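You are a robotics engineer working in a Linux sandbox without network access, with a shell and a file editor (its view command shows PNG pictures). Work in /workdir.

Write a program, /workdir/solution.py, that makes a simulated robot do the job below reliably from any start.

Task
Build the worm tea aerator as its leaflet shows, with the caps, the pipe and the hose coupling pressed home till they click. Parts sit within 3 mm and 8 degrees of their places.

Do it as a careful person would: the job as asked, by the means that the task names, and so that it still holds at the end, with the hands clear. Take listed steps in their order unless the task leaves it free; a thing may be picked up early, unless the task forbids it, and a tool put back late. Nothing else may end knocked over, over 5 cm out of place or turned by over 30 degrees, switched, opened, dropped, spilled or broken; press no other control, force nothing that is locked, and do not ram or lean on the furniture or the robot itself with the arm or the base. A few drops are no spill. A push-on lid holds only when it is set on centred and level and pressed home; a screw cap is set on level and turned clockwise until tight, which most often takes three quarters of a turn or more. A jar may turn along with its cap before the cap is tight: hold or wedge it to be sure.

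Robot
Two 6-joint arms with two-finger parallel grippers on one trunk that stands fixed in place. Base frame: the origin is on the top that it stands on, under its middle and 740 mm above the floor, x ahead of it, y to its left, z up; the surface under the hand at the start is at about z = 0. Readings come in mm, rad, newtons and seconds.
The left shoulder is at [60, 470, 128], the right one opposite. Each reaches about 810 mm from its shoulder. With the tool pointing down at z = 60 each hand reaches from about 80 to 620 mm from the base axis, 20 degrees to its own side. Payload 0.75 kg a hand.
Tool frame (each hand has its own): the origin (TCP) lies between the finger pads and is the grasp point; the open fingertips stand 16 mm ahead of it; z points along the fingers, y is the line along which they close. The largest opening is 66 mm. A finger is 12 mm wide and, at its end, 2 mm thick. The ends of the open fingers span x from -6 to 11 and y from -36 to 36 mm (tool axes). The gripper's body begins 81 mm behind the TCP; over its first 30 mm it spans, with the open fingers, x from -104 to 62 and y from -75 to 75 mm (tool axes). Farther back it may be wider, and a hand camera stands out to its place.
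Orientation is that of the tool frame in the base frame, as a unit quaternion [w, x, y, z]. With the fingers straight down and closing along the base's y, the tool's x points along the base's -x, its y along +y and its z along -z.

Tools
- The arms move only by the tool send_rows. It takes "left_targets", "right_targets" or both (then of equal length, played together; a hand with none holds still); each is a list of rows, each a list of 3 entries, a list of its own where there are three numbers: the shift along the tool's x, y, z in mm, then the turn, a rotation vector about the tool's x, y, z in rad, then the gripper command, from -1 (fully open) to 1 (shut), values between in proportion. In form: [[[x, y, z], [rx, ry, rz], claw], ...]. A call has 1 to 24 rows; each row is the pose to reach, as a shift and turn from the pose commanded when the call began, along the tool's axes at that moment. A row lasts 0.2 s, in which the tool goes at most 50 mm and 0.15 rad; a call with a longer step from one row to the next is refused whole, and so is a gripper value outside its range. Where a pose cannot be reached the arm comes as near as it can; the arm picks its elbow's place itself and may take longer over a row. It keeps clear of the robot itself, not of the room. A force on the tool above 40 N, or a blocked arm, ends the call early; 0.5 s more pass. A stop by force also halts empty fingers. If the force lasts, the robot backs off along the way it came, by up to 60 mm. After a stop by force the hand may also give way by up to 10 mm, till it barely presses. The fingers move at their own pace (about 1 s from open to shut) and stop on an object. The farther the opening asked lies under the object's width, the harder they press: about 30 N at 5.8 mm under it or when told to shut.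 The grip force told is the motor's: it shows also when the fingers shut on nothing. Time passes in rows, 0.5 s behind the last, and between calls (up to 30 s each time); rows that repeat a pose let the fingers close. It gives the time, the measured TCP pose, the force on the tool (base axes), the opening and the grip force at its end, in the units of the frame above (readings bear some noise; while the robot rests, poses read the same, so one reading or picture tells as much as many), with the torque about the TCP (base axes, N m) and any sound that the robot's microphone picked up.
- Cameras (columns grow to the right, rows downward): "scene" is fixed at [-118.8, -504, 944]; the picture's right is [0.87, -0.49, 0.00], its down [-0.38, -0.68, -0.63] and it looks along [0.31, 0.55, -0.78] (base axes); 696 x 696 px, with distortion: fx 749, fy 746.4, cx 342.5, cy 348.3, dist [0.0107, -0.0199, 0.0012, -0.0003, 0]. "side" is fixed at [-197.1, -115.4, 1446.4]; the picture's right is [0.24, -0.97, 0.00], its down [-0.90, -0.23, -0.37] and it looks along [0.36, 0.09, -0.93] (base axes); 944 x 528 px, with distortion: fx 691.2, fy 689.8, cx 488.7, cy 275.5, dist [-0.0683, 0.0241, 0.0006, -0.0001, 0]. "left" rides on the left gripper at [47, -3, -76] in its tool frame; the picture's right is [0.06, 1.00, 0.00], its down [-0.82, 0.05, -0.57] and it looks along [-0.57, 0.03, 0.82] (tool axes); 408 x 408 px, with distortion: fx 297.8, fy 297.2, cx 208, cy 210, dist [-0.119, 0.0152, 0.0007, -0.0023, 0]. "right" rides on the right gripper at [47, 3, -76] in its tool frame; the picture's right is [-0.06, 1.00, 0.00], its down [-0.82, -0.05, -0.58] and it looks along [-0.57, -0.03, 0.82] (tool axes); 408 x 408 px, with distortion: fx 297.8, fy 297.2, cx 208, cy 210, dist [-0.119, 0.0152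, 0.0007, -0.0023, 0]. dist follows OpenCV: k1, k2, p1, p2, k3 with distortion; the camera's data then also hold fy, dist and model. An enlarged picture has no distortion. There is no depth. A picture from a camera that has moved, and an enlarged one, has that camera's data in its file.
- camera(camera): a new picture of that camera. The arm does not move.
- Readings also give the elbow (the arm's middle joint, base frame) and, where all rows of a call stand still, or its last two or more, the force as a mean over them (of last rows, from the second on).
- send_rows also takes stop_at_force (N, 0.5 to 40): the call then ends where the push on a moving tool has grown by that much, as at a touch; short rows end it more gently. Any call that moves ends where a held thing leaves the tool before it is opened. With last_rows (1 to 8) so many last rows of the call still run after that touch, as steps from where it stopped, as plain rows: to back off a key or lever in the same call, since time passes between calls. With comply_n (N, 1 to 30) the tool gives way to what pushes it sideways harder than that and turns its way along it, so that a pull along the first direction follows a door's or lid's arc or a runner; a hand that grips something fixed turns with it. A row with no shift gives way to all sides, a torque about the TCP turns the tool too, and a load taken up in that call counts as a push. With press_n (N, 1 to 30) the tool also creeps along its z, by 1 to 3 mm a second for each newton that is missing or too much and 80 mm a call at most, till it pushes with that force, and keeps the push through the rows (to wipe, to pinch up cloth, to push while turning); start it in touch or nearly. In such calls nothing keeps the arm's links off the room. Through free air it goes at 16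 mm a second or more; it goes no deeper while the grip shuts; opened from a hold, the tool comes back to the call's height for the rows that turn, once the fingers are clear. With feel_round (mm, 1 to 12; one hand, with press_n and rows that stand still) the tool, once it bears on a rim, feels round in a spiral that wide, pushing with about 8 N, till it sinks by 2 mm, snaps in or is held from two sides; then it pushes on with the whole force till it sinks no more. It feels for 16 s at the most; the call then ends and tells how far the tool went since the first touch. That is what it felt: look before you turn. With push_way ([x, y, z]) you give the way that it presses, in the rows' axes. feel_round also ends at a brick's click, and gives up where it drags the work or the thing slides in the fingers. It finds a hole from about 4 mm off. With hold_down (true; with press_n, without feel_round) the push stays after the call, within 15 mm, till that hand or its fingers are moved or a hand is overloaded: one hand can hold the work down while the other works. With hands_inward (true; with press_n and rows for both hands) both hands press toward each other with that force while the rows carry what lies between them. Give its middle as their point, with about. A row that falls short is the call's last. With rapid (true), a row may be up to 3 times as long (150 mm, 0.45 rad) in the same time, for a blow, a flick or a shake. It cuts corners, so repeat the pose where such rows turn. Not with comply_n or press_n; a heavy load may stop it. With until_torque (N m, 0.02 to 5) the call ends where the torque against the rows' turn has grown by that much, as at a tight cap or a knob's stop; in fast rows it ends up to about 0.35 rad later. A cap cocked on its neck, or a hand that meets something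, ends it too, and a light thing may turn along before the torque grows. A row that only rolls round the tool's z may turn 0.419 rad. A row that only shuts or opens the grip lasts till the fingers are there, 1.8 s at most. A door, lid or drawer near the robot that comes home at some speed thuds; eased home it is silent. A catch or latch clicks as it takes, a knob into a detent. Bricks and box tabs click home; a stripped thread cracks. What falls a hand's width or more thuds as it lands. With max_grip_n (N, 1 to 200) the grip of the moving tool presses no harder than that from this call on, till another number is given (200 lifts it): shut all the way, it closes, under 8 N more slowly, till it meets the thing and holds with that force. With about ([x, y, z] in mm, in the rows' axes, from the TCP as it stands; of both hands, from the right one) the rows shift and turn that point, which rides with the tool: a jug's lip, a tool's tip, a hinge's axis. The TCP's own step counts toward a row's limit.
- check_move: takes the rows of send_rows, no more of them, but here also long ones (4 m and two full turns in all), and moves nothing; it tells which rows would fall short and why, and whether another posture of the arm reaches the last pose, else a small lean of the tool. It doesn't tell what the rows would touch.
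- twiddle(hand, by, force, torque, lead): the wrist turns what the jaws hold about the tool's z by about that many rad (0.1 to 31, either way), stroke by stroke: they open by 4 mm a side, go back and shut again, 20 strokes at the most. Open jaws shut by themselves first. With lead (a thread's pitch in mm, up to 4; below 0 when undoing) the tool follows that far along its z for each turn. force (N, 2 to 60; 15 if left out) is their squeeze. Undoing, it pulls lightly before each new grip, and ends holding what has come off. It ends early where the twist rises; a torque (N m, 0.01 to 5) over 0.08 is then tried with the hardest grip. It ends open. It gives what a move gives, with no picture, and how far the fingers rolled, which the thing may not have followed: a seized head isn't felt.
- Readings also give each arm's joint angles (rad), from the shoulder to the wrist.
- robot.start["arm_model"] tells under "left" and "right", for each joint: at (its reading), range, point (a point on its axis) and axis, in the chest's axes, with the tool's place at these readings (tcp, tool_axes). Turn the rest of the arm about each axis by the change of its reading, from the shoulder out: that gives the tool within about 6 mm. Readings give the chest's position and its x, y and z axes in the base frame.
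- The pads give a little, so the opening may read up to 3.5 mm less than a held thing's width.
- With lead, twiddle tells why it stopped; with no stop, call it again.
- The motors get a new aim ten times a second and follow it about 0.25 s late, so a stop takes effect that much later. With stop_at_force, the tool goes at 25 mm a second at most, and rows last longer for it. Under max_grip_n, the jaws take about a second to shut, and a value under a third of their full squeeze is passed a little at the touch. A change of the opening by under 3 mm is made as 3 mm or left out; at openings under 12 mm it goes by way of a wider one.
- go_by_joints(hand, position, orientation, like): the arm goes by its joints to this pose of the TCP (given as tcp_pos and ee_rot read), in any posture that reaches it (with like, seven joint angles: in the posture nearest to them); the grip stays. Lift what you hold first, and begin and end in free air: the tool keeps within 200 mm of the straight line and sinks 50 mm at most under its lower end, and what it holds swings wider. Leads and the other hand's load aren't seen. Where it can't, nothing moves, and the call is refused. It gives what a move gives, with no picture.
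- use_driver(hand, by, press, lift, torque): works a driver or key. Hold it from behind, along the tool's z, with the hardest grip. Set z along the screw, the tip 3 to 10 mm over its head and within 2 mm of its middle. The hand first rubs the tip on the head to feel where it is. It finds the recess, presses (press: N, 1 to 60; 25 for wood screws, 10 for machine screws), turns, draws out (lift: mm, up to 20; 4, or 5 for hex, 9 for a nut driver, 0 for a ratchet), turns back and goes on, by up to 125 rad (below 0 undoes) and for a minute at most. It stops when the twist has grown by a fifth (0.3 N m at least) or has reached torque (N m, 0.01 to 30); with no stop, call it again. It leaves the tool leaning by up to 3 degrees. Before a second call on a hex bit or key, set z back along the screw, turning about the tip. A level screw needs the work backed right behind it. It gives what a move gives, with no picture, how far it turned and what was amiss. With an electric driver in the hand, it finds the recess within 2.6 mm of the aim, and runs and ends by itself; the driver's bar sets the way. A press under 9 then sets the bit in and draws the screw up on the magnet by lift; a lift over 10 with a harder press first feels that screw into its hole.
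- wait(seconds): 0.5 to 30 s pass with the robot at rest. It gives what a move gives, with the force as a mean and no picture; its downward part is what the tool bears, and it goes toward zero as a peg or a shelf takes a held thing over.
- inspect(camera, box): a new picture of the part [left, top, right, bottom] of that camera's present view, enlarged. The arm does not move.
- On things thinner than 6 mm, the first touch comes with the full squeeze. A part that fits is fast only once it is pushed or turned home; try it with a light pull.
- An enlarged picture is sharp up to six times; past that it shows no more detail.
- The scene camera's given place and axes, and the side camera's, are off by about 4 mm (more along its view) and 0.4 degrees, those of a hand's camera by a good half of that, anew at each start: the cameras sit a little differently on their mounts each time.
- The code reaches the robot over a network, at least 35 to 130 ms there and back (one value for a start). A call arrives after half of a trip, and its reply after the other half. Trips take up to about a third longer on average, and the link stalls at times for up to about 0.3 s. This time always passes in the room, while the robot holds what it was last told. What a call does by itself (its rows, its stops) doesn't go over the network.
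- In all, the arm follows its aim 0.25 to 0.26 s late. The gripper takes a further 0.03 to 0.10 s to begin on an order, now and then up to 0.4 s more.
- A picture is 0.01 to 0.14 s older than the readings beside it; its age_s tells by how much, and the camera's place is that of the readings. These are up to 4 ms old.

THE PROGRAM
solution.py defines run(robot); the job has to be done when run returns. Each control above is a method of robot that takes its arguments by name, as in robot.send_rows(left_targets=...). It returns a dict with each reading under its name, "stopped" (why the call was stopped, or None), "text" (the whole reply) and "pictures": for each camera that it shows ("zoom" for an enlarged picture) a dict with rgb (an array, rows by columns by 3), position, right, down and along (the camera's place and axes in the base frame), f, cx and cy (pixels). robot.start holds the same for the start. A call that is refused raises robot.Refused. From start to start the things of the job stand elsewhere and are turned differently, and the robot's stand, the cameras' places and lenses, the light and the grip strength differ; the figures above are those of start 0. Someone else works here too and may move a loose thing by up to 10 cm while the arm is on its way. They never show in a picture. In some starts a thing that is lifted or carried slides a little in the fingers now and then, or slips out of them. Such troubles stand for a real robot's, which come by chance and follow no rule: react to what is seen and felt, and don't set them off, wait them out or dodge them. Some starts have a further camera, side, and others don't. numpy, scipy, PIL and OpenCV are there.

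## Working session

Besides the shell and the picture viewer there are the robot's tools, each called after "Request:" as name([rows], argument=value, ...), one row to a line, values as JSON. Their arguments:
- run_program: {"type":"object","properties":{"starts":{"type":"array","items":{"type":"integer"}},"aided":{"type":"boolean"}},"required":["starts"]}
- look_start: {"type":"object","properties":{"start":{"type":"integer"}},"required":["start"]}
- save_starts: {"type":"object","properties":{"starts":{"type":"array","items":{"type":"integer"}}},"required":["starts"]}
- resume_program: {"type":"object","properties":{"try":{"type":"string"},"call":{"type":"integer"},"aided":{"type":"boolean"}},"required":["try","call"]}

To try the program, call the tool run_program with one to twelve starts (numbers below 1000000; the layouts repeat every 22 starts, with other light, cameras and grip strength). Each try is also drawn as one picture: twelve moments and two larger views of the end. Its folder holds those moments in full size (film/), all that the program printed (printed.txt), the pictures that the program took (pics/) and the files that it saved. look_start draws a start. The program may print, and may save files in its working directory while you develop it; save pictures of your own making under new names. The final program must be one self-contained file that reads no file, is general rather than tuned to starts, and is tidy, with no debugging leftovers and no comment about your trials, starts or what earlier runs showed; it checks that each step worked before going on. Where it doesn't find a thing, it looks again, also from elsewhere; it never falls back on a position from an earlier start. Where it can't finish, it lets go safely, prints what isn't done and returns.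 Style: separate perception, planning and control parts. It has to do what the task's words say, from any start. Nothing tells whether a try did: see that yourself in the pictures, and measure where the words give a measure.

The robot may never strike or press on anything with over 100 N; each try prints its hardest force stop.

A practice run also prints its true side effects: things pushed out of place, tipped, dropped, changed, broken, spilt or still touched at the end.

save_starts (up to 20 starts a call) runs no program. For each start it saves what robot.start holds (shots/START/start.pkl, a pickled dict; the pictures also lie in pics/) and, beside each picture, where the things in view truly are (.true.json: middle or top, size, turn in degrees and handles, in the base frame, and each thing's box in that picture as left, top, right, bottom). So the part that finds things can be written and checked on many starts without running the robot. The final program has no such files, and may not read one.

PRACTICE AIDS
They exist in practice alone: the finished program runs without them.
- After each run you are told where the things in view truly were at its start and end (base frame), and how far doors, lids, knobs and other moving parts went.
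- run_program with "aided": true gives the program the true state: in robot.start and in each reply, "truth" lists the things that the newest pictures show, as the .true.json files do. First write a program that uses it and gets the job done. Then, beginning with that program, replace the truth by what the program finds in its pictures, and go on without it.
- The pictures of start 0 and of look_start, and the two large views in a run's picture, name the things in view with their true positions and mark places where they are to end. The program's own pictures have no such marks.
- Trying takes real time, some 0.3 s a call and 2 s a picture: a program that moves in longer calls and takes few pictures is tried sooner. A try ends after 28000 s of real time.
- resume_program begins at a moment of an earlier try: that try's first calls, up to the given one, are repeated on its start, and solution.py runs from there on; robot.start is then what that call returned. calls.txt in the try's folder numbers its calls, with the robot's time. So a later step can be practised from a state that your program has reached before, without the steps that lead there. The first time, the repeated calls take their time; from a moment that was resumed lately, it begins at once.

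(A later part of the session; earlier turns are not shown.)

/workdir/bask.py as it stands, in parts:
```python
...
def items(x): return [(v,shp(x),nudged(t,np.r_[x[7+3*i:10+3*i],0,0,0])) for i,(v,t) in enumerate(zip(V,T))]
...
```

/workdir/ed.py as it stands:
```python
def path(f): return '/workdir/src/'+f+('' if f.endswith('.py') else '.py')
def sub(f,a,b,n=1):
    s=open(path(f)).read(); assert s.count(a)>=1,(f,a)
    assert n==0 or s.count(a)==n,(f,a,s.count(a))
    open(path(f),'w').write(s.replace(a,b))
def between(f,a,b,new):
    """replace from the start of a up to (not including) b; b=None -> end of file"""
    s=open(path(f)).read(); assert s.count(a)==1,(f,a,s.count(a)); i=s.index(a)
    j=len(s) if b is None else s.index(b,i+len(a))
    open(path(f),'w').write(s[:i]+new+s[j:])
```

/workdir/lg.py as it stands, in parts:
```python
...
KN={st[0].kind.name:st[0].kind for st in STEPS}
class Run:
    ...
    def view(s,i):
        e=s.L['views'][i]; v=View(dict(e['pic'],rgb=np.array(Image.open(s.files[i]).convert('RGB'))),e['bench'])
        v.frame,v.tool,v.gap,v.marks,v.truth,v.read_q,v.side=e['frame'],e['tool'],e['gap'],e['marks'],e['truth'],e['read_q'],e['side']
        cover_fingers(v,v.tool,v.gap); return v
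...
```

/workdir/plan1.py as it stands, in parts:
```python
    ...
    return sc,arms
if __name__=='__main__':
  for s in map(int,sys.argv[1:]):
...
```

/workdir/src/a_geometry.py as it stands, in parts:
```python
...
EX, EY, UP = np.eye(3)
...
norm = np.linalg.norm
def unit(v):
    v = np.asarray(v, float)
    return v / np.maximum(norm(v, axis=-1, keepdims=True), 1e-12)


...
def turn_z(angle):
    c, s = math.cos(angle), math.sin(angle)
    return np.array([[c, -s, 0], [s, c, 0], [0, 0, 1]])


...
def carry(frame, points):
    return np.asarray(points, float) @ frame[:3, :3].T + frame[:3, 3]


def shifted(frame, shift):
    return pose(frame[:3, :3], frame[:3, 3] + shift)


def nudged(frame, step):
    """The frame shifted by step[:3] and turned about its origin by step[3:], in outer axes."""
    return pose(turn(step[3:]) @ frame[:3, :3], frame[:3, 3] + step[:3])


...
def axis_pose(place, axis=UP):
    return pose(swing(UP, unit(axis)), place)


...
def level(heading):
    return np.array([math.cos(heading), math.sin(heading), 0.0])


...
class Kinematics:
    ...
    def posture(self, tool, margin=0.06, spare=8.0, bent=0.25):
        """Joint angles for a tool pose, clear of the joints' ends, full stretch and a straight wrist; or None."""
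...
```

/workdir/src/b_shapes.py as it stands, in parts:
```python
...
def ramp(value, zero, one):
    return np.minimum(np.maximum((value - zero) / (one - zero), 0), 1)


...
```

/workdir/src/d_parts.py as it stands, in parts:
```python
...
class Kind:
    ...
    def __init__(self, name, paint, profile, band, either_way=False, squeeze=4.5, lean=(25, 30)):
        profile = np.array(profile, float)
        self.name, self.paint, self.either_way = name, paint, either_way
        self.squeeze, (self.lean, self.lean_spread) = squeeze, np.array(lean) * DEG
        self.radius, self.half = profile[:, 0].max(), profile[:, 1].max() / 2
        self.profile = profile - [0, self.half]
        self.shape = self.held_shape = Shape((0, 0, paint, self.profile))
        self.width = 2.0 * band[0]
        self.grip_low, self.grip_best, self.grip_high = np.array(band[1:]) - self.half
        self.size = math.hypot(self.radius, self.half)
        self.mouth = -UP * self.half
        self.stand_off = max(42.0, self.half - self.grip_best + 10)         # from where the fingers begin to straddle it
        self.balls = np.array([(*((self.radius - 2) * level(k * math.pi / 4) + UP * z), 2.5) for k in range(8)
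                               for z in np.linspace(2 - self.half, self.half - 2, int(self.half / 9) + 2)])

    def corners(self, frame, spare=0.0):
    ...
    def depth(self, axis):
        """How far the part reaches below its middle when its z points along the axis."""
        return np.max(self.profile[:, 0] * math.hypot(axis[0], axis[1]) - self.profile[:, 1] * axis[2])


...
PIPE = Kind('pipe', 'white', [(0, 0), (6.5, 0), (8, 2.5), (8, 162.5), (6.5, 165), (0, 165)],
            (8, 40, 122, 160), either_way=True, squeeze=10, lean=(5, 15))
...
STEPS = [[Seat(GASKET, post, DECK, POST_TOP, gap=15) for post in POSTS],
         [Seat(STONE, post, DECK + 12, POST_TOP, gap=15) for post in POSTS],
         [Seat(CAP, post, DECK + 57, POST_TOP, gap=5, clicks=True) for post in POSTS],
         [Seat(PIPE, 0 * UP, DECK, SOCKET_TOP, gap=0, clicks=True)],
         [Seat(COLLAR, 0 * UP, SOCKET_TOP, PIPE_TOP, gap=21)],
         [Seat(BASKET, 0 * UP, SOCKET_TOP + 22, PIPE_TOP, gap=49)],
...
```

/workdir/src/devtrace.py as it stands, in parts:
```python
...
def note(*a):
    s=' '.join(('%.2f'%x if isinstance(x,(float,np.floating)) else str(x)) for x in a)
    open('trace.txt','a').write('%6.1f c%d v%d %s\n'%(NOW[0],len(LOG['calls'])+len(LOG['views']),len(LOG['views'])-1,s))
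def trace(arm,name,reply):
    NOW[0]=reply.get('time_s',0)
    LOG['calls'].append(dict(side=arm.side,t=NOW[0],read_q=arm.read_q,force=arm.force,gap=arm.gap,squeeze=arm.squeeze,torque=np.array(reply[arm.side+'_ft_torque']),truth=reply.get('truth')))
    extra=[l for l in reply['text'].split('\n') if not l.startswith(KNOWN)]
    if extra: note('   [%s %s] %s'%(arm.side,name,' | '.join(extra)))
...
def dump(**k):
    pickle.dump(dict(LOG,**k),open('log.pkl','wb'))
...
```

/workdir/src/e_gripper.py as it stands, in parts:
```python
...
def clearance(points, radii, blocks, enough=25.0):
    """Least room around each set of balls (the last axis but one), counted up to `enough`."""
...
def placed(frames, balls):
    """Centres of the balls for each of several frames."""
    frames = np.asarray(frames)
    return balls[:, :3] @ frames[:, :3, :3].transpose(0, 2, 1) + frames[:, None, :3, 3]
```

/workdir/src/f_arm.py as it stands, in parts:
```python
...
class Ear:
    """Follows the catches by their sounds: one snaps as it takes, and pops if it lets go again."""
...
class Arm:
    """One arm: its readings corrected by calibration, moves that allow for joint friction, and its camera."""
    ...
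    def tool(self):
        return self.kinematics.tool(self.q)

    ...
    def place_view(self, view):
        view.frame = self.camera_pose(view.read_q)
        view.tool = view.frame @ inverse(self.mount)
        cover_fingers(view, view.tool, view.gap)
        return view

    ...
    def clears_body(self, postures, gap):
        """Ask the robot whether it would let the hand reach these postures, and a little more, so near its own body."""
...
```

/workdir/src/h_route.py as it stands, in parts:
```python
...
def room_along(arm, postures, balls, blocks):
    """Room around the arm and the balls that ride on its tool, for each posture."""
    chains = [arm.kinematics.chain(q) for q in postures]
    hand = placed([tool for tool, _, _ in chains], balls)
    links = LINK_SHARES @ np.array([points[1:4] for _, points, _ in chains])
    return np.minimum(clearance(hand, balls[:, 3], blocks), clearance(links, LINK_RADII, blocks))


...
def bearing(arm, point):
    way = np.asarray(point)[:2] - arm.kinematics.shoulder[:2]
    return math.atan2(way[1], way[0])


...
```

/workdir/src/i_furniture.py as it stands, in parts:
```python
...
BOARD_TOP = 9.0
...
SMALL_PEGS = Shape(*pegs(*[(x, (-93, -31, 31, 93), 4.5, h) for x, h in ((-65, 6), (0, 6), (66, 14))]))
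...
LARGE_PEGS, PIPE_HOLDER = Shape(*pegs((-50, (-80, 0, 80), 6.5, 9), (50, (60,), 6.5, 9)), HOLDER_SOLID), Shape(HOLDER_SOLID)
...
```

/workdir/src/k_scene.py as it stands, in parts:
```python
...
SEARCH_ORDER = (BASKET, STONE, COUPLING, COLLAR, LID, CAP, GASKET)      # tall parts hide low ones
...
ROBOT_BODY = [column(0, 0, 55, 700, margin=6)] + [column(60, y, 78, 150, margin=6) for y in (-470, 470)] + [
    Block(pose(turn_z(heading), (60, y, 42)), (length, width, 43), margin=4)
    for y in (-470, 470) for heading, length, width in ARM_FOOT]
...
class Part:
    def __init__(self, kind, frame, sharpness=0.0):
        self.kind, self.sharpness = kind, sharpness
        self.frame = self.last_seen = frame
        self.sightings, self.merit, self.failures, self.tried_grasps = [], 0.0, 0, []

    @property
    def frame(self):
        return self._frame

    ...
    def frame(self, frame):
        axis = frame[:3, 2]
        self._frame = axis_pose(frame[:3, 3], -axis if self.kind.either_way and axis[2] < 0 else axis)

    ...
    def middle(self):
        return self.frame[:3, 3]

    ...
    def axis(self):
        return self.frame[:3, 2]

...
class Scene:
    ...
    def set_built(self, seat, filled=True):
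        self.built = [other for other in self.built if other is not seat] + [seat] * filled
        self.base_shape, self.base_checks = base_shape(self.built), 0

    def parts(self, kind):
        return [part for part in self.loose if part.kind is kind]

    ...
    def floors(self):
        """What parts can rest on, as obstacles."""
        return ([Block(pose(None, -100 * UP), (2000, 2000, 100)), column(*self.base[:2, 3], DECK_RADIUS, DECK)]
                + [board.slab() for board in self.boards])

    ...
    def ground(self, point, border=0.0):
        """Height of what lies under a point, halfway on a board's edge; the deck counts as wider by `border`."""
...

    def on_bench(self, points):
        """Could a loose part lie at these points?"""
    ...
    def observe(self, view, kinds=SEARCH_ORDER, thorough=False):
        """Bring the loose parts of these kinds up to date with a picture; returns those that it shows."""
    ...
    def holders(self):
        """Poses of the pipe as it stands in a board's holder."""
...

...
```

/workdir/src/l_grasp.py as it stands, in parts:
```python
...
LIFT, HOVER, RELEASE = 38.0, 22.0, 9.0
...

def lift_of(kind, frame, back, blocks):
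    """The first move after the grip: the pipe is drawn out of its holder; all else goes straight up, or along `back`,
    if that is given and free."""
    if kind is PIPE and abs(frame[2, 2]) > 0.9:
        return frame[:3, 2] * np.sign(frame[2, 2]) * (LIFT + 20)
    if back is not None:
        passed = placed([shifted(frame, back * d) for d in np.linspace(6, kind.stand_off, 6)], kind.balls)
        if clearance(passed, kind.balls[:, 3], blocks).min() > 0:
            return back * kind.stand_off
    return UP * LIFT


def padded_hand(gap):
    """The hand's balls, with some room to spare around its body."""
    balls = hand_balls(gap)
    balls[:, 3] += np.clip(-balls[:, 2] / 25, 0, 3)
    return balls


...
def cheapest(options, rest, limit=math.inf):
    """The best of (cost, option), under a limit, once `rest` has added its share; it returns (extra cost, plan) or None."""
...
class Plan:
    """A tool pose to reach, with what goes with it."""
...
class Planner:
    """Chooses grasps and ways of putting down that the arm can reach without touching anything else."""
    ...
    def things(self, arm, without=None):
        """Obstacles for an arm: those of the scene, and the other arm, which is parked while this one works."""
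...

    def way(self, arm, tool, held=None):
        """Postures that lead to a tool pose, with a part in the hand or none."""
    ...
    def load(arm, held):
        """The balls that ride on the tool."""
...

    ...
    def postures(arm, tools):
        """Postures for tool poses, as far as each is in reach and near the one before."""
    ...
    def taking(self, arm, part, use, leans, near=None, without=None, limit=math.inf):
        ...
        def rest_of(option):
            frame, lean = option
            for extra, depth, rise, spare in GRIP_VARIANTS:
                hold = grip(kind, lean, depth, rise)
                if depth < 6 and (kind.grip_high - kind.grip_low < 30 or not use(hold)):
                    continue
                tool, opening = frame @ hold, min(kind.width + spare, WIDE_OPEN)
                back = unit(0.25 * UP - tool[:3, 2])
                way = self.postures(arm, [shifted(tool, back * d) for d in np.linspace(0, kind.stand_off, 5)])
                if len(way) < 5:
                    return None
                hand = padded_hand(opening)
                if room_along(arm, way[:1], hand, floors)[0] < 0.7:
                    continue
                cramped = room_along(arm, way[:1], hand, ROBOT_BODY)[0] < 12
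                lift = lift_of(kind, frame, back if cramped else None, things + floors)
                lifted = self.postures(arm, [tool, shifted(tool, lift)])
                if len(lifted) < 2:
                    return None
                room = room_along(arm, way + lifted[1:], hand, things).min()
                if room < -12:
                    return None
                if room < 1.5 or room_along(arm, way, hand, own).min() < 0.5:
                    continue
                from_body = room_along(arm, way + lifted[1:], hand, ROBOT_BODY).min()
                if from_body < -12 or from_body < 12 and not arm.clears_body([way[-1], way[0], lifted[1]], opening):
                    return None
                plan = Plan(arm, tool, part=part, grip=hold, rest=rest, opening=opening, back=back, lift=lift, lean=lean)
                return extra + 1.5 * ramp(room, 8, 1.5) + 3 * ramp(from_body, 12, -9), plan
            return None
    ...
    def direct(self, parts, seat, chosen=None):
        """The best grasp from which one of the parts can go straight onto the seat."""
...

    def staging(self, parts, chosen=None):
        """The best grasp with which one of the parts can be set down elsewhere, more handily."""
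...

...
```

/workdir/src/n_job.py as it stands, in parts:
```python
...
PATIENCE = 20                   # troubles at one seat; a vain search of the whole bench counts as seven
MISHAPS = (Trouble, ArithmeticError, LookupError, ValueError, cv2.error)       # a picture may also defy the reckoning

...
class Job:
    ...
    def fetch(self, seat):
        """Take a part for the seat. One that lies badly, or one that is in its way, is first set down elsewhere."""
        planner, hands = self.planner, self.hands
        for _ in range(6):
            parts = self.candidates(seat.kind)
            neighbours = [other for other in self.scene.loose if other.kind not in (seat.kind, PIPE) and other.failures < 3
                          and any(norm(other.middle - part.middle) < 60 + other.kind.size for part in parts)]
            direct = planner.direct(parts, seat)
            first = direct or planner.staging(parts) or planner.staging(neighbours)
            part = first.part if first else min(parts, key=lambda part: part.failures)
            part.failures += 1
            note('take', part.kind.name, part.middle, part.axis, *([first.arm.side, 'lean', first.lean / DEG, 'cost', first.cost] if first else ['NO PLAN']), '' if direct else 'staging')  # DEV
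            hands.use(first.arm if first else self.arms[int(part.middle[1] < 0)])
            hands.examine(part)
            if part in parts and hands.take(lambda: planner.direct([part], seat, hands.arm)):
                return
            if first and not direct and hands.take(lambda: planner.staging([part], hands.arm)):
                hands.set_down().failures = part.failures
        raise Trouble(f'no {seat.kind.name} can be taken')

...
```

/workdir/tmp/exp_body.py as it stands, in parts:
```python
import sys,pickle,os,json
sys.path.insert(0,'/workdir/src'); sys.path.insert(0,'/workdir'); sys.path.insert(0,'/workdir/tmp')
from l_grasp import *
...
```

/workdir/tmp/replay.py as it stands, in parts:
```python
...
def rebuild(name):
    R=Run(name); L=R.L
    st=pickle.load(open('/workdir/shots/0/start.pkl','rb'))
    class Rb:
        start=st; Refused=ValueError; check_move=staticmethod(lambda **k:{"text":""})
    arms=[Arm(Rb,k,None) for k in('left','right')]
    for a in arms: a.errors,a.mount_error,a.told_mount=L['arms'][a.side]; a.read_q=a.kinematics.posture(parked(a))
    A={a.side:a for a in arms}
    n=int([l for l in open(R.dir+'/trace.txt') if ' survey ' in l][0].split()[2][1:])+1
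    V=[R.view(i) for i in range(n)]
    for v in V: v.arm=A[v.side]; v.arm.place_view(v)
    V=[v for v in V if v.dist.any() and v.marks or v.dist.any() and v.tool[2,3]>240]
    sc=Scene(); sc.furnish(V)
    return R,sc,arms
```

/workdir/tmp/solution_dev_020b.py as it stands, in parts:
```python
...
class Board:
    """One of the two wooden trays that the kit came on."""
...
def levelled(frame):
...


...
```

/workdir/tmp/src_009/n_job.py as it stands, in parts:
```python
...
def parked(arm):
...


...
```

```bash
cd /workdir && mkdir -p tmp/scenes && cat > tmp/mkscenes.py <<'EOF'
import sys; sys.path.insert(0,'/workdir/tmp')
from replay import *
RUNS={0:'032_start88',1:'022_start67',2:'021_start46',3:'032_start47',4:'022_start48',5:'022_start71',6:'032_start72',7:'022_start73',8:'032_start52',9:'022_start75',10:'032_start98',11:'032_start77',12:'032_start78',13:'022_start79',14:'022_start80',15:'032_start81',16:'032_start60',17:'032_start83',18:'032_start84',19:'022_start85',20:'034_start86'}
for l,name in RUNS.items():
    if l%2!=int(sys.argv[1]): continue
    R,sc,arms=rebuild(name); A={a.side:a for a in arms}
    n=int([x for x in open(R.dir+'/trace.txt') if ' survey ' in x][0].split()[2][1:])+1
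    for e in R.L['views'][n:]:
        m=[m for m in e['marks'] if m[0]=='base']
        if m: sc.base=levelled(m[-1][1]); break
    V=[R.view(i) for i in range(n)]
    for v in V: v.arm=A[v.side]; v.arm.place_view(v)
    V=[v for v in V if v.dist.any() and v.marks or v.dist.any() and v.tool[2,3]>240]
    for kinds in (SEARCH_ORDER[:1],SEARCH_ORDER[1:]):
        for v in V: sc.observe(v,kinds)
    sc.loose+=[Part(PIPE,f) for f in sc.holders()]
    print(l,name,len(sc.loose),' '.join('%s%d'%(k.name[:3],len(sc.parts(k))) for k in KN.values()),flush=True)
    pickle.dump(dict(base=sc.base,leaf=sc.leaflets,pots=sc.pots,boards=[(b.frame,b.pegs is LARGE_PEGS) for b in sc.boards],loose=[(p.kind.name,p.frame,p.sharpness) for p in sc.loose]),open('/workdir/tmp/scenes/%d.pkl'%l,'wb'))
EOF
(OMP_NUM_THREADS=1 python3 tmp/mkscenes.py 0 > tmp/mk0.txt 2>&1 &); OMP_NUM_THREADS=1 python3 tmp/mkscenes.py 1 > tmp/mk1.txt 2>&1; sleep 25; cat tmp/mk0.txt tmp/mk1.txt; sed -n 170,320p src/k_scene.py
```

```text
0 032_start88 18 gas5 sto4 cap4 pip1 col1 bas1 lid1 cou1
2 021_start46 17 gas4 sto4 cap4 pip1 col1 bas1 lid1 cou1
4 022_start48 17 gas4 sto4 cap4 pip1 col1 bas1 lid1 cou1
6 032_start72 19 gas4 sto4 cap4 pip1 col1 bas3 lid1 cou1
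8 032_start52 18 gas4 sto4 cap4 pip1 col1 bas2 lid1 cou1
10 032_start98 17 gas4 sto4 cap4 pip1 col1 bas1 lid1 cou1
12 032_start78 17 gas4 sto4 cap4 pip1 col1 bas1 lid1 cou1
14 022_start80 17 gas4 sto4 cap4 pip1 col1 bas1 lid1 cou1
16 032_start60 17 gas4 sto4 cap4 pip1 col1 bas1 lid1 cou1
1 022_start67 17 gas4 sto4 cap4 pip1 col1 bas1 lid1 cou1
3 032_start47 18 gas5 sto4 cap4 pip1 col1 bas1 lid1 cou1
5 022_start71 16 gas4 sto4 cap4 pip1 col1 bas0 lid1 cou1
7 022_start73 17 gas4 sto4 cap4 pip1 col1 bas1 lid1 cou1
9 022_start75 17 gas4 sto4 cap4 pip1 col1 bas1 lid1 cou1
11 032_start77 17 gas4 sto4 cap4 pip1 col1 bas1 lid1 cou1
13 022_start79 17 gas4 sto4 cap4 pip1 col1 bas1 lid1 cou1
15 032_start81 18 gas4 sto4 cap4 pip1 col1 bas2 lid1 cou1
17 032_start83 17 gas4 sto4 cap4 pip1 col1 bas1 lid1 cou1
19 022_start85 17 gas4 sto4 cap4 pip1 col1 bas1 lid1 cou1
            return None
        point = small.at_height(pixel, 5 + kind.half)[0]

        def apart(part):
            return norm(part.middle - small.at_height(pixel, part.middle[2])[0])
        close = [part for part in self.parts(kind) if part not in seen and apart(part) < kind.size + 6]
        known = min(close, key=apart, default=None)
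        patch = Patch(small, kind, pixel, (2 if kind is COUPLING else 1.6) * kind.size * small.scale(point), hidden)
        low, high = self.ground(point, -10), self.ground(small.at_height(pixel, DECK + kind.half)[0], 3)
        grounds = [low] * int(low < DECK) + [high] * int(high == DECK)
        others = self.neighbours(point, known)
        fits = [(identify(view, patch, ground, others, known and known.frame, thorough), ground) for ground in grounds]
        fits = [fit for fit, ground in fits if fit and (self.ground(fit.frame[:3, 3]) == DECK) == (ground == DECK)]
        fit = max(fits, key=lambda fit: fit.merit, default=None)
        if not fit:
            return None
        whole = silhouette(small, kind.shape, fit.frame)
        shown = (whole & ~hidden).sum() / max(whole.sum(), 1) * view.shows(kind.corners(fit.frame)).mean()
        mark(view, kind.name, fit.frame, fit.score, fit.overlap, fit.merit, shown)  # DEV
        if fit.merit < LEAST_MERIT.get(kind, 0.9) or shown < 0.6 or not self.on_bench(fit.frame[:3, 3]):
            return None
        sharpness = view.scale(point) ** 0.5 * shown ** 2 * fit.merit ** 2
        twin = next((part for part in self.parts(kind) if norm(part.middle - fit.frame[:3, 3]) < 1.2 * kind.radius), None)
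        if twin in seen:
            return None
        part = twin or known or Part(kind, fit.frame)
        if sharpness > 0.8 * part.sharpness or norm(part.middle - fit.frame[:3, 3]) > 12:
            part.frame, part.sharpness = fit.frame, sharpness
        part.last_seen, part.merit = fit.frame, fit.merit
        part.sightings.append(Sighting(view, fit))
        if part not in self.loose:
            self.loose.append(part)
        return part

    def is_gone(self, view, part, hidden):
        """Does the picture show the part's place bare?"""
        whole = silhouette(view, part.kind.shape, part.frame) > 0
        shown = whole & ~hidden
        if not view.shows(part.middle, 12) or shown.sum() <= 0.6 * whole.sum():
            return False
        return colour_layer(view, part.kind)[shown].mean() < 0.15

    def follow(self, view, part):
        """Is the part still where it was, to a few millimetres? Its pose is then taken from this picture."""
        kind, others = part.kind, self.neighbours(part.middle, part)
        if kind in (PIPE, BASKET):
            fit = (fit_pipe if kind is PIPE else fit_basket)(view, part.frame, others)
        else:
            fit = refine(view, kind, part.frame, others, 4.0, tilt=0.08)
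        mark(view, part.kind.name, fit.frame, fit.score, fit.count)  # DEV
        note('   follow', fit.score, fit.outline_score, fit.even_score, fit.count, fit.frame[:3, 3] - part.middle)  # DEV
        if max(fit.score, fit.outline_score - 0.05) < (0.6 if kind is PIPE else 0.45) or fit.count < 25:
            return False
        part.frame = self.bedded(view, fit.frame) if kind is PIPE else fit.frame
        part.sharpness = view.scale(part.middle) ** 0.5 * 1.5
        return True

    def bedded(self, view, frame):
        """The pipe's pose; if it lies, its ends are moved along their lines of sight till it rests as low as it can."""
        if abs(frame[2, 2]) > 0.6:
            return frame
        ends = carry(frame, [PIPE.mouth, -PIPE.mouth]) - view.eye
        heights = PIPE.radius + np.array(sorted(itertools.product(np.arange(0, 70, 1.5), repeat=2), key=sum))
        ends = view.eye + ends * ((heights - view.eye[2]) / ends[:, 2])[..., None]
        undersides = np.linspace(ends[:, 0], ends[:, 1], 25, axis=1) - UP * (PIPE.radius - 0.5)
        first, second = ends[np.argmax(clearance(undersides, 0.0, self.floors(), enough=1.0) > 0)]
        return axis_pose((first + second) / 2, second - first)

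    def refit_base(self, view, shape=None, doubt=6.0):
        """The base's pose as this picture has it; it is expected within about `doubt` mm of where it was."""
        shape = shape or self.base_shape
        first = float(np.clip(5 * view.scale(self.base[:3, 3] + UP * 70), 5, 20))
        belief = (self.base, firmness([doubt, doubt, 0.9], [0.006, 0.006, 0.008]))
        fit = Fit([view], shape, self.base, (first, first, 0.7 * first, 0.45 * first, 3, 2, 2), belief)
        mark(view, 'base', fit.frame, fit.score, fit.count, shape)  # DEV
        note('   base', fit.score, fit.count, difference(fit.frame, self.base) * [1, 1, 1, 57, 57, 57])  # DEV
        if fit.score > 0.45 and fit.count >= 20:
            self.base = levelled(fit.frame)
            return fit.frame
        if fit.count >= 20 and self.base_checks < 1 + (fit.score < 0.3):
            raise Lost('the base is not where it was')
        return self.base

    def height_over(self, view, seat):
        """How far a part stands above its seat in this picture, or None if it does not show on its post or socket."""
        base = self.refit_base(view, self.assembly(seat)[0])
        home, others = base @ seat.frame, [(self.assembly(seat)[0], base)]
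        heights = np.arange(0, seat.travel + 3, 6)
        for some, tilt, least in ((heights[:3], 0.03, 0.55), (heights, 0.06, 0.45)):
            guesses = [shifted(home, UP * height) for height in some]
            fits = [Fit([view], seat.kind.shape, guess, (8, 6, 4, 2.5, 2), (guess, firmness([0.7, 0.7, 4], tilt)), others)
                    for guess in guesses]
            fit = max(fits, key=lambda fit: fit.score * (fit.count > 20) - 0.004 * min(abs(fit.frame[2, 3] - home[2, 3]), 25))
            note('   check', fit.score, fit.outline_score, fit.count, difference(fit.frame, home) * [1, 1, 1, 57, 57, 57])  # DEV
            if fit.score > least and fit.count > 20:
                mark(view, seat.kind.name, fit.frame, fit.score, fit.count)  # DEV
                return fit.frame[2, 3] - home[2, 3]
        return None

    def find_base(self, view):
        """Search a wide picture for the base, which may have been moved. Returns whether it shows."""
        fits = [fit_base(view, self.base_shape, self.base), search_base(view, self.base_shape)]
        fit = max(filter(None, fits), key=lambda fit: fit.score, default=None)
        if fit:
            options = [fit.frame @ pose(turn_z(k * math.pi / 2)) for k in range(4)]
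            scores = [Fit([view], self.base_shape, frame, (2,)).score - 0.03 * norm(difference(frame, self.base)[3:])
                      for frame in options]
            found = levelled(options[int(np.argmax(scores))])
            stayed = norm(difference(found, self.base) / [5, 5, 5, 1, 1, 0.07]) < 1
            self.base, self.base_checks = found, stayed * (self.base_checks + 1)
        return fit is not None

    def holders(self):
        """Poses of the pipe as it stands in a board's holder."""
        return [pose(None, carry(board.frame, HOLDER + UP * (BOARD_TOP + PIPE.half)))
                for board in self.boards if board.pegs is LARGE_PEGS]

    def find_pipe(self, view):
        """Look for the pipe in its holder, standing elsewhere or lying."""
        near, hidden, middle = self.outlook(view)
        places = Grid(2.0, middle[0] + np.array([-150, 150]), middle[1] + np.array([-150, 150])).points(0).reshape(-1, 3)
        places = places[self.on_bench(places) & (norm((places - self.base[:3, 3])[:, :2], axis=1) > DECK_RADIUS)]
        if not len(places) or not (near & ~hidden).any():
            return
        places[:, 2] = BOARD_TOP * sum(board.covers(places) for board in self.boards)
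        fits = [fit_pipe(view, frame, self.neighbours(frame[:3, 3])) for frame in self.holders() if view.shows(frame[:3, 3])]
        fits += [refine(view, PIPE, guess, self.neighbours(guess[:3, 3]), 4.0, tilt=0.05)
                 for guess in standing_pipes(view, places)]
        fits += [refine(view, PIPE, guess, self.neighbours(guess[:3, 3]), 7.0, tilt=0.12)
                 for guess in fallen_pipes(view, near & ~hidden, view.scale(middle), self.ground)]
        fits = [fit for fit in fits if fit.count > 45 * view.scale(fit.frame[:3, 3]) and 2 < fit.frame[2, 3] < 115
                and self.on_bench(fit.frame[:3, 3])]
        fit = max(fits, key=lambda fit: fit.even_score, default=None)
        if fit: mark(view, 'pipe', fit.frame, fit.even_score, fit.score, fit.count); note('   pipe', fit.even_score, fit.score, fit.count, fit.frame[:3, 3], fit.frame[:3, 2])  # DEV
        if fit and fit.even_score > 0.66:
            self.loose.append(Part(PIPE, self.bedded(view, fit.frame)))

    def calibrate(self, arms, base_sightings):
        """Correct the arms' readings by the base and by the parts, which stand on known heights."""
        parts = [part for part in self.loose if part.sightings]
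        marks = [(self.base, [30, 30, 0.1, 0.001, 0.001, 0.3], base_sightings)]
        for part in parts:
            ground = self.ground(part.middle)
            if abs(part.axis[2]) > math.cos(8 * DEG) and ground in (0, BOARD_TOP):
                marks.append((pose(None, [*part.middle[:2], ground + part.kind.half]), [30, 30, 0.3, 0, 0, 0], part.sightings))
            else:
                marks.append((pose(None, part.middle), [30, 30, 8, 0, 0, 0], part.sightings))
        base, *frames = calibrate(arms, marks)
        self.base = levelled(base)
        for part, frame in zip(parts, frames):
            part.frame = axis_pose(frame[:3, 3], part.axis)
```

```bash
cd /workdir && cat > tmp/mc.py <<'EOF'
"""mc.py mode(noise|moved) part(0/1) n : planning availability"""
import sys,pickle,time,os
sys.path.insert(0,'/workdir/src'); sys.path.insert(0,'/workdir')
from n_job import *
import f_arm,l_grasp
KN={st[0].kind.name:st[0].kind for st in STEPS}; ORDER=list(KN)
st=pickle.load(open('/workdir/shots/0/start.pkl','rb'))
class Rb:
    start=st; Refused=ValueError
def fake(arm,postures,gap): return room_along(arm,postures,padded_hand(gap),ROBOT_BODY).min()>float(os.environ.get('THR',0))
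def make(robot=None):
    arms=[Arm(robot or Rb,k,Ear()) for k in('left','right')]
    if not robot:
        Arm.clears_body=fake
        for a in arms: a.read_q=a.kinematics.posture(parked(a))
    return arms
def scene(l,kind):
    D=pickle.load(open('/workdir/tmp/scenes/%d.pkl'%l,'rb')); sc=Scene()
    sc.base,sc.leaflets,sc.pots=D['base'],D['leaf'],D['pots']; sc.boards=[Board(f,LARGE_PEGS if big else SMALL_PEGS) for f,big in D['boards']]
    k=ORDER.index(kind)
    for s in STEPS[:k]:
        for seat in s: sc.set_built(seat)
    for j in range(k,8):
        ps=sorted([x for x in D['loose'] if x[0]==ORDER[j]],key=lambda x:-x[2])[:len(STEPS[j])]
        sc.loose+=[Part(KN[n],f) for n,f,_ in ps]
    return sc
def attempt(P,sc,part):
    seat=STEPS[ORDER.index(part.kind.name)][0]
    p=P.direct([part],seat)
    if p: return 'd',p
    p=P.staging([part])
    if p: return 's',p
    nb=[o for o in sc.loose if o.kind not in (part.kind,PIPE) and norm(o.middle-part.middle)<60+o.kind.size]
    p=nb and P.staging(nb)
    return ('n',p) if p else ('-',None)
def moved(sc,part,rng):
    for _ in range(200):
        c=part.middle+rng.uniform(25,100)*level(rng.uniform(0,7)); ax=part.axis
        ax=UP*np.sign(ax[2]) if abs(ax[2])>0.7 else turn_z(rng.normal(0,0.3))@unit(ax*[1,1,0])
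        g=sc.ground(c)
        if g not in (0,BOARD_TOP) or not sc.on_bench(c): continue
        c[2]=g+part.kind.depth(ax); f=axis_pose(c,ax)
        if clearance(carry(f,part.kind.balls[None,:,:3]),part.kind.balls[:,3]-1,sc.things(part)+sc.floors()[1:])[0]>0 and clearance(carry(f,part.kind.balls[None,:,:3]),part.kind.balls[:,3],sc.things(part))[0]>4: return f
if __name__=='__main__':
    mode,half,n=sys.argv[1],int(sys.argv[2]),int(sys.argv[3]); arms=make(); out=[]
    for l in range(half,21,2):
        rng=np.random.default_rng(l)
        for kind in ORDER:
            if kind=='pipe' and mode=='moved': continue
            for i in range(len(scene(l,kind).parts(KN[kind]))):
                res=''
                for r in range(n):
                    sc=scene(l,kind); P=Planner(sc,arms); part=sc.parts(KN[kind])[i]
                    sc.loose=[p for p in sc.loose if p is part or p.kind is not part.kind]
                    if mode=='moved':
                        f=moved(sc,part,rng)
                        if f is None: continue
                        part.frame=f
                    else:
                        part.frame=nudged(part.frame,np.r_[rng.normal(0,1.2,3),rng.normal(0,0.025,3)])
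                        for b in sc.boards: b.frame=shifted(b.frame,np.r_[rng.normal(0,1,2),0])
                    w,p=attempt(P,sc,part); res+=w
                    out.append((l,kind,i,part.frame,[b.frame for b in sc.boards],w,p and p.cost))
                    if w in '-n': print(l,kind,i,w,part.middle.round(),part.axis.round(2),'shoulder %d'%min(norm((part.middle-a.kinematics.shoulder)[:2]) for a in arms),flush=True)
                    if mode=='noise' and r==1 and res=='dd' and max(o[-1] for o in out[-2:])<1.2: break
    pickle.dump(out,open('/workdir/tmp/mc_%s_%d.pkl'%(mode,half),'wb'))
    print('DONE',{w:sum(o[5]==w for o in out) for w in 'dsn-'},time.process_time())
EOF
cd tmp; (OMP_NUM_THREADS=1 python3 mc.py moved 0 2 > mcm0.txt 2>&1 &); OMP_NUM_THREADS=1 timeout 570 python3 mc.py moved 1 2 > mcm1.txt 2>&1; sleep 5; cat mcm0.txt mcm1.txt
```

```text
5 gasket 2 n [434. 282.   6.] [0. 0. 1.] shoulder 418
DONE {'d': 312, 's': 5, 'n': 1, '-': 0} 57.874835299
```

```bash
cd /workdir/tmp; sleep 15; cat mcm0.txt; (OMP_NUM_THREADS=1 python3 mc.py moved 0 12 > mcm0.txt 2>&1 &); OMP_NUM_THREADS=1 timeout 560 python3 mc.py moved 1 12 > mcm1.txt 2>&1; cat mcm0.txt mcm1.txt
```

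```text
DONE {'d': 335, 's': 17, 'n': 0, '-': 0} 82.344059008
8 coupling 0 - [ 202. -476.   13.] [ 0.05 -1.    0.  ] shoulder 142
10 collar 0 n [ 254. -142.   15.] [-0.07  1.    0.  ] shoulder 380
10 collar 0 n [ 251. -153.   15.] [0.29 0.96 0.  ] shoulder 369
12 gasket 3 n [400. 103.   6.] [0. 0. 1.] shoulder 499
5 coupling 0 - [ 362. -379.   22.] [-0.99 -0.13  0.  ] shoulder 315
9 coupling 0 - [ 436. -360.   22.] [ 0.99 -0.11  0.  ] shoulder 392
17 gasket 3 n [345. 152.   6.] [0. 0. 1.] shoulder 426
DONE {'d': 1855, 's': 50, 'n': 1, '-': 2} 386.803672954
```

```bash
cd /workdir/tmp; sleep 60; tail -3 mcm0.txt; (OMP_NUM_THREADS=1 python3 mc.py noise 0 12 > mcn0.txt 2>&1 &); OMP_NUM_THREADS=1 timeout 500 python3 mc.py noise 1 12 > mcn1.txt 2>&1; cat mcn0.txt mcn1.txt
```

```text
10 collar 0 n [ 254. -142.   15.] [-0.07  1.    0.  ] shoulder 380
10 collar 0 n [ 251. -153.   15.] [0.29 0.96 0.  ] shoulder 369
12 gasket 3 n [400. 103.   6.] [0. 0. 1.] shoulder 499
10 cap 0 - [174. 441.   9.] [ 0.01 -0.02  1.  ] shoulder 117
10 cap 0 - [176. 442.   8.] [-0.02  0.    1.  ] shoulder 118
10 cap 0 - [175. 442.  11.] [-0.04  0.02  1.  ] shoulder 118
10 cap 0 - [177. 442.   9.] [ 0.02 -0.    1.  ] shoulder 120
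10 cap 0 - [176. 442.  11.] [ 0.01 -0.05  1.  ] shoulder 118
10 cap 0 - [176. 444.  11.] [ 0.05 -0.02  1.  ] shoulder 118
10 cap 0 - [176. 440.  10.] [ 0.02 -0.02  1.  ] shoulder 119
10 cap 0 - [177. 440.  10.] [-0.02  0.    1.  ] shoulder 120
10 cap 0 - [176. 443.   8.] [-0.    0.02  1.  ] shoulder 119
10 cap 0 - [177. 442.  11.] [-0.02 -0.04  1.  ] shoulder 119
12 gasket 0 - [454. 311.  10.] [-0.04 -0.01  1.  ] shoulder 424
14 gasket 3 n [463. 358.  10.] [-0.05 -0.02  1.  ] shoulder 418
14 gasket 3 n [463. 360.   9.] [-0.03  0.03  1.  ] shoulder 417
14 gasket 3 n [461. 357.   9.] [-0.    0.01  1.  ] shoulder 416
14 gasket 3 n [462. 358.  10.] [ 0.02 -0.04  1.  ] shoulder 417
14 gasket 3 n [463. 358.   9.] [-0.03 -0.05  1.  ] shoulder 417
14 gasket 3 n [462. 360.  10.] [-0.03 -0.07  1.  ] shoulder 417
14 gasket 3 n [462. 360.   9.] [-0.02  0.01  1.  ] shoulder 416
14 gasket 3 n [462. 360.  10.] [-0.04 -0.04  1.  ] shoulder 416
14 gasket 3 n [459. 360.   9.] [-0.01 -0.01  1.  ] shoulder 414
16 cap 0 - [179. 452.  16.] [-0.04  0.01  1.  ] shoulder 119
16 cap 0 - [180. 450.  14.] [ 0.   -0.04  1.  ] shoulder 121
3 stone 3 n [322. 142.  17.] [-0.13 -0.99  0.03] shoulder 419
3 stone 3 n [323. 142.  14.] [-0.1  -0.99  0.06] shoulder 420
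3 stone 3 n [324. 141.  14.] [-0.06 -1.    0.  ] shoulder 421
3 stone 3 n [324. 143.  15.] [-0.11 -0.99  0.02] shoulder 420
3 stone 3 n [324. 144.  14.] [-0.08 -1.    0.03] shoulder 419
3 stone 3 n [322. 143.  13.] [-0.13 -0.99  0.04] shoulder 418
3 stone 3 n [325. 142.  14.] [-0.08 -1.    0.03] shoulder 421
3 stone 3 n [323. 141.  14.] [-0.1  -0.99  0.04] shoulder 421
3 stone 3 n [320. 141.  13.] [0.15 0.99 0.  ] shoulder 419
3 stone 3 n [322. 139.  14.] [-0.13 -0.99  0.03] shoulder 421
3 stone 3 n [323. 141.  16.] [-0.12 -0.99  0.02] shoulder 420
3 stone 3 n [323. 141.  17.] [-0.1  -0.99  0.04] shoulder 420
17 gasket 3 n [358. 174.  10.] [-0.08 -0.09  0.99] shoulder 419
17 gasket 3 n [362. 173.  10.] [-0.03 -0.03  1.  ] shoulder 423
17 lid 0 - [ 249. -317.   14.] [ 0.03 -0.01  1.  ] shoulder 242
17 lid 0 - [ 251. -315.   14.] [0.03 0.03 1.  ] shoulder 245
DONE {'d': 547, 's': 55, 'n': 14, '-': 2} 259.781420486
```

```bash
cd /workdir; tail -4 tmp/mcn0.txt; cat > tmp/e40.py <<'EOF'
from ed import *
sub('src/d_parts.py','''        self.balls = np.array([(*((self.radius - 2) * level(k * math.pi / 4) + UP * z), 2.5) for k in range(8)
                               for z in np.linspace(2 - self.half, self.half - 2, int(self.half / 9) + 2)])
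''','''        self.balls = np.array([(*((self.girth(z) - 2) * level(k * math.pi / 4) + UP * z), 2.5) for k in range(8)
                               for z in np.linspace(2 - self.half, self.half - 2, int(self.half / 9) + 2)])

    def girth(self, z):
        """The part's outer radius at a height."""
        sides = zip(self.profile, self.profile[1:])
        return max(np.interp(z, (low[1], high[1]), (low[0], high[0])) for low, high in sides if low[1] < z <= high[1])
''')
EOF
cat ed.py; PYTHONPATH=. python3 tmp/e40.py; cd src; python3 -c "
from d_parts import *
for s in STEPS:
    k=s[0].kind; print(k.name,[(round(b[2],1),round(b[0]+2,1)) for b in k.balls if abs(b[1])<1e-6 and b[0]>0])
"; grep -n "\.balls" *.py | cut -c1-170
```

```text
14 gasket 3 n [459. 360.   9.] [-0.01 -0.01  1.  ] shoulder 414
16 cap 0 - [179. 452.  16.] [-0.04  0.01  1.  ] shoulder 119
16 cap 0 - [180. 450.  14.] [ 0.   -0.04  1.  ] shoulder 121
16 cap 0 - [180. 451.  16.] [-0.05  0.02  1.  ] shoulder 121
def path(f): return '/workdir/src/'+f+('' if f.endswith('.py') else '.py')
def sub(f,a,b,n=1):
    s=open(path(f)).read(); assert s.count(a)>=1,(f,a)
    assert n==0 or s.count(a)==n,(f,a,s.count(a))
    open(path(f),'w').write(s.replace(a,b))
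def between(f,a,b,new):
    """replace from the start of a up to (not including) b; b=None -> end of file"""
    s=open(path(f)).read(); assert s.count(a)==1,(f,a,s.count(a)); i=s.index(a)
    j=len(s) if b is None else s.index(b,i+len(a))
    open(path(f),'w').write(s[:i]+new+s[j:])
gasket [(np.float64(-4.0), np.float64(16.0)), (np.float64(4.0), np.float64(16.0))]
stone [(np.float64(-20.5), np.float64(14.5)), (np.float64(-6.8), np.float64(14.5)), (np.float64(6.8), np.float64(14.5)), (np.float64(20.5), np.float64(14.5))]
cap [(np.float64(-6.5), np.float64(12.0)), (np.float64(6.5), np.float64(12.0))]
pipe [(np.float64(-80.5), np.float64(8.0)), (np.float64(-64.4), np.float64(8.0)), (np.float64(-48.3), np.float64(8.0)), (np.float64(-32.2), np.float64(8.0)), (np.float64(-16.1), np.float64(8.0)), (np.float64(0.0), np.float64(8.0)), (np.float64(16.1), np.float64(8.0)), (np.float64(32.2), np.float64(8.0)), (np.float64(48.3), np.float64(8.0)), (np.float64(64.4), np.float64(8.0)), (np.float64(80.5), np.float64(8.0))]
collar [(np.float64(-9.0), np.float64(15.0)), (np.float64(0.0), np.float64(15.0)), (np.float64(9.0), np.float64(15.0))]
basket [(np.float64(-38.0), np.float64(28.0)), (np.float64(-22.8), np.float64(28.0)), (np.float64(-7.6), np.float64(28.0)), (np.float64(7.6), np.float64(28.0)), (np.float64(22.8), np.float64(28.0)), (np.float64(38.0), np.float64(28.0))]
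lid [(np.float64(-8.0), np.float64(28.5)), (np.float64(0.0), np.float64(28.5)), (np.float64(8.0), np.float64(28.5))]
coupling [(np.float64(-19.5), np.float64(13.0)), (np.float64(-6.5), np.float64(13.0)), (np.float64(6.5), np.float64(13.0)), (np.float64(19.5), np.float64(13.0))]
d_parts.py:29:        self.balls = np.array([(*((self.radius - 2) * level(k * math.pi / 4) + UP * z), 2.5) for k in range(8)
l_grasp.py:37:        passed = placed([shifted(frame, back * d) for d in np.linspace(6, kind.stand_off, 6)], kind.balls)
l_grasp.py:38:        if clearance(passed, kind.balls[:, 3], blocks).min() > 0:
l_grasp.py:140:        return np.r_[hand_balls(arm.gap), np.c_[carry(held.frame, held.kind.balls[:, :3]), held.kind.balls[:, 3]]]
l_grasp.py:279:            if clearance(carry(frame, kind.balls[None, :, :3]), kind.balls[:, 3], around)[0] < 5:Traceback (most recent call last):
  File "/workdir/tmp/e40.py", line 2, in <module>
    sub('src/d_parts.py','''        self.balls = np.array([(*((self.radius - 2) * level(k * math.pi / 4) + UP * z), 2.5) for k in range(8)
    ~~~^^^^^^^^^^^^^^^^^^^^^^^^^^^^^^^^^^^^^^^^^^^^^^^^^^^^^^^^^^^^^^^^^^^^^^^^^^^^^^^^^^^^^^^^^^^^^^^^^^^^^^^^^^^^^^^^^^^^^^^^^^^^^^^^^^^
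                                   for z in np.linspace(2 - self.half, self.half - 2, int(self.half / 9) + 2)])
                                   ^^^^^^^^^^^^^^^^^^^^^^^^^^^^^^^^^^^^^^^^^^^^^^^^^^^^^^^^^^^^^^^^^^^^^^^^^^^^
    ...<6 lines>...
            return max(np.interp(z, (low[1], high[1]), (low[0], high[0])) for low, high in sides if low[1] < z <= high[1])
            ^^^^^^^^^^^^^^^^^^^^^^^^^^^^^^^^^^^^^^^^^^^^^^^^^^^^^^^^^^^^^^^^^^^^^^^^^^^^^^^^^^^^^^^^^^^^^^^^^^^^^^^^^^^^^^
    ''')
    ^^^^
  File "/workdir/ed.py", line 3, in sub
    s=open(path(f)).read(); assert s.count(a)>=1,(f,a)
      ~~~~^^^^^^^^^
FileNotFoundError: [Errno 2] No such file or directory: '/workdir/src/src/d_parts.py'
```

```bash
cd /workdir; cat > tmp/e40.py <<'EOF'
from ed import *
sub('d_parts','''        self.balls = np.array([(*((self.radius - 2) * level(k * math.pi / 4) + UP * z), 2.5) for k in range(8)
                               for z in np.linspace(2 - self.half, self.half - 2, int(self.half / 9) + 2)])
''','''        self.balls = np.array([(*((self.girth(z) - 2) * level(k * math.pi / 4) + UP * z), 2.5) for k in range(8)
                               for z in np.linspace(2 - self.half, self.half - 2, int(self.half / 9) + 2)])

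    def girth(self, z):
        """The part's outer radius at a height."""
        sides = zip(self.profile, self.profile[1:])
        return max(np.interp(z, (low[1], high[1]), (low[0], high[0])) for low, high in sides if low[1] < z <= high[1])
''')
between('l_grasp','def lift_of(','def padded_hand','''def lifts(kind, frame, slants, blocks, slack):
    """First moves after the grip: the pipe is drawn out of its holder; all else takes one of the `slants` that leaves
    the part free, or goes straight up."""
    if kind is PIPE and abs(frame[2, 2]) > 0.9:
        return [frame[:3, 2] * np.sign(frame[2, 2]) * (LIFT + 20)]

    def free(slant):
        passed = placed([shifted(frame, slant * share) for share in np.linspace(0.15, 1, 6)], kind.balls)
        return clearance(passed, kind.balls[:, 3], blocks).min() + slack > 0
    return [*filter(free, slants), UP * LIFT]


''')
between('l_grasp','''                if room_along(arm, way[:1], hand, floors)[0] < 0.7:''','''            return None
        return cheapest(options, rest_of, limit)''','''                if room_along(arm, way[:1], hand, floors)[0] + part.slack < 0.7:
                    continue
                room = room_along(arm, way, hand, things).min() + part.slack
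                if room < -12:
                    return None
                if room < 1.5 or room_along(arm, way, hand, own).min() < 0.5:
                    continue
                cramped = room_along(arm, way[:1], hand, ROBOT_BODY)[0] < 12
                slants = [back * kind.stand_off, LIFT * (UP + 0.6 * level(bearing(arm, part.middle)))] if cramped else []
                refused = False
                for lift in lifts(kind, frame, slants, things + floors, part.slack):
                    lifted = self.postures(arm, [tool, shifted(tool, lift)])[1:]
                    least = min(room, room_along(arm, lifted, hand, things)[0] + part.slack) if lifted else 0.0
                    if least < 1.5:
                        continue
                    from_body = room_along(arm, way + lifted, hand, ROBOT_BODY).min()
                    refused = from_body < -12 or from_body < 12 and not arm.clears_body([way[-1], way[0], *lifted], opening)
                    if not refused:
                        plan = Plan(arm, tool, part=part, grip=hold, rest=rest, opening=opening, back=back, lift=lift, lean=lean)
                        return extra + 1.5 * ramp(least, 8, 1.5) + 3 * ramp(from_body, 12, -9), plan
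                if refused:
                    return None
''')
sub('k_scene','''        self.sightings, self.merit, self.failures, self.tried_grasps = [], 0.0, 0, []
''','''        self.sightings, self.merit, self.failures, self.tried_grasps = [], 0.0, 0, []
        self.slack = 0.0                # by how much a grasp may fall short of the usual room around the fingers
''')
sub('n_job','''            part.failures += 1
            note('take',''','''            part.failures += 1
            part.slack = min(part.slack + (not first), MOST_SLACK)
            note('take',''')
sub('n_job','''MISHAPS = (''','''MOST_SLACK = 3.0                # where no grasp is found, the fingers may come nearer to things, a millimetre a try
MISHAPS = (''')
EOF
PYTHONPATH=. python3 tmp/e40.py; cd src; python3 -c "
from d_parts import *
for s in STEPS:
    k=s[0].kind; print(k.name,[(float(round(b[2],1)),float(round(b[0]+2,1))) for b in k.balls if abs(b[1])<1e-6 and b[0]>0][:4])
"; cat ../tmp/mcn0.txt | tail -12; cat ../tmp/lint.py | head -30
```

```text
gasket [(-4.0, 16.0), (4.0, 16.0)]
stone [(-20.5, 14.5), (-6.8, 14.5), (6.8, 14.5), (20.5, 14.5)]
cap [(-6.5, 12.0), (6.5, 11.0)]
pipe [(-80.5, 7.7), (-64.4, 8.0), (-48.3, 8.0), (-32.2, 8.0)]
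collar [(-9.0, 15.0), (0.0, 15.0), (9.0, 15.0)]
basket [(-38.0, 27.9), (-22.8, 27.1), (-7.6, 27.1), (7.6, 27.1)]
lid [(-8.0, 28.5), (0.0, 15.0), (8.0, 15.0)]
coupling [(-19.5, 13.0), (-6.5, 13.0), (6.5, 5.2), (19.5, 4.9)]
14 gasket 3 n [463. 360.   9.] [-0.03  0.03  1.  ] shoulder 417
14 gasket 3 n [461. 357.   9.] [-0.    0.01  1.  ] shoulder 416
14 gasket 3 n [462. 358.  10.] [ 0.02 -0.04  1.  ] shoulder 417
14 gasket 3 n [463. 358.   9.] [-0.03 -0.05  1.  ] shoulder 417
14 gasket 3 n [462. 360.  10.] [-0.03 -0.07  1.  ] shoulder 417
14 gasket 3 n [462. 360.   9.] [-0.02  0.01  1.  ] shoulder 416
14 gasket 3 n [462. 360.  10.] [-0.04 -0.04  1.  ] shoulder 416
14 gasket 3 n [459. 360.   9.] [-0.01 -0.01  1.  ] shoulder 414
16 cap 0 - [179. 452.  16.] [-0.04  0.01  1.  ] shoulder 119
16 cap 0 - [180. 450.  14.] [ 0.   -0.04  1.  ] shoulder 121
16 cap 0 - [180. 451.  16.] [-0.05  0.02  1.  ] shoulder 121
DONE {'d': 542, 's': 109, 'n': 9, '-': 14} 325.423704276
import ast,re,collections
s=open('/workdir/solution.py').read(); t=ast.parse(s)
loads=collections.Counter(); attrs=collections.Counter()
for n in ast.walk(t):
    if isinstance(n,ast.Name) and isinstance(n.ctx,ast.Load): loads[n.id]+=1
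    if isinstance(n,ast.Attribute) and isinstance(n.ctx,ast.Load): attrs[n.attr]+=1
top=collections.Counter()
for n in t.body:
    names=[]
    if isinstance(n,(ast.FunctionDef,ast.ClassDef)): names=[n.name]
    elif isinstance(n,ast.Assign): names=[x.id for tg in n.targets for x in ast.walk(tg) if isinstance(x,ast.Name)]
    elif isinstance(n,ast.Import): names=[a.asname or a.name for a in n.names]
    elif isinstance(n,ast.ImportFrom): names=[a.asname or a.name for a in n.names]
    for x in names:
        top[x]+=1
        if not loads[x]: print('unused top',x,n.lineno)
        if top[x]>1: print('dup top',x,n.lineno)
for c in [n for n in t.body if isinstance(n,ast.ClassDef)]:
    for f in c.body:
        if isinstance(f,ast.FunctionDef) and not f.name.startswith('__') and not attrs[f.name]: print('unused method',c.name,f.name)
for n in ast.walk(t):
    if isinstance(n,ast.Attribute) and isinstance(n.ctx,ast.Store) and not attrs[n.attr]: print('unused attr',n.attr,n.lineno)
import builtins
def scope(f,outer):
    st=set();ld=set()
    for n in ast.walk(f):
        if isinstance(n,ast.Name): (ld if isinstance(n.ctx,ast.Load) else st).add(n.id)
        if isinstance(n,ast.arg): st.add(n.arg)
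        if isinstance(n,(ast.FunctionDef,)) and n is not f: st.add(n.name)
        if isinstance(n,ast.ExceptHandler) and n.name: st.add(n.name)
```

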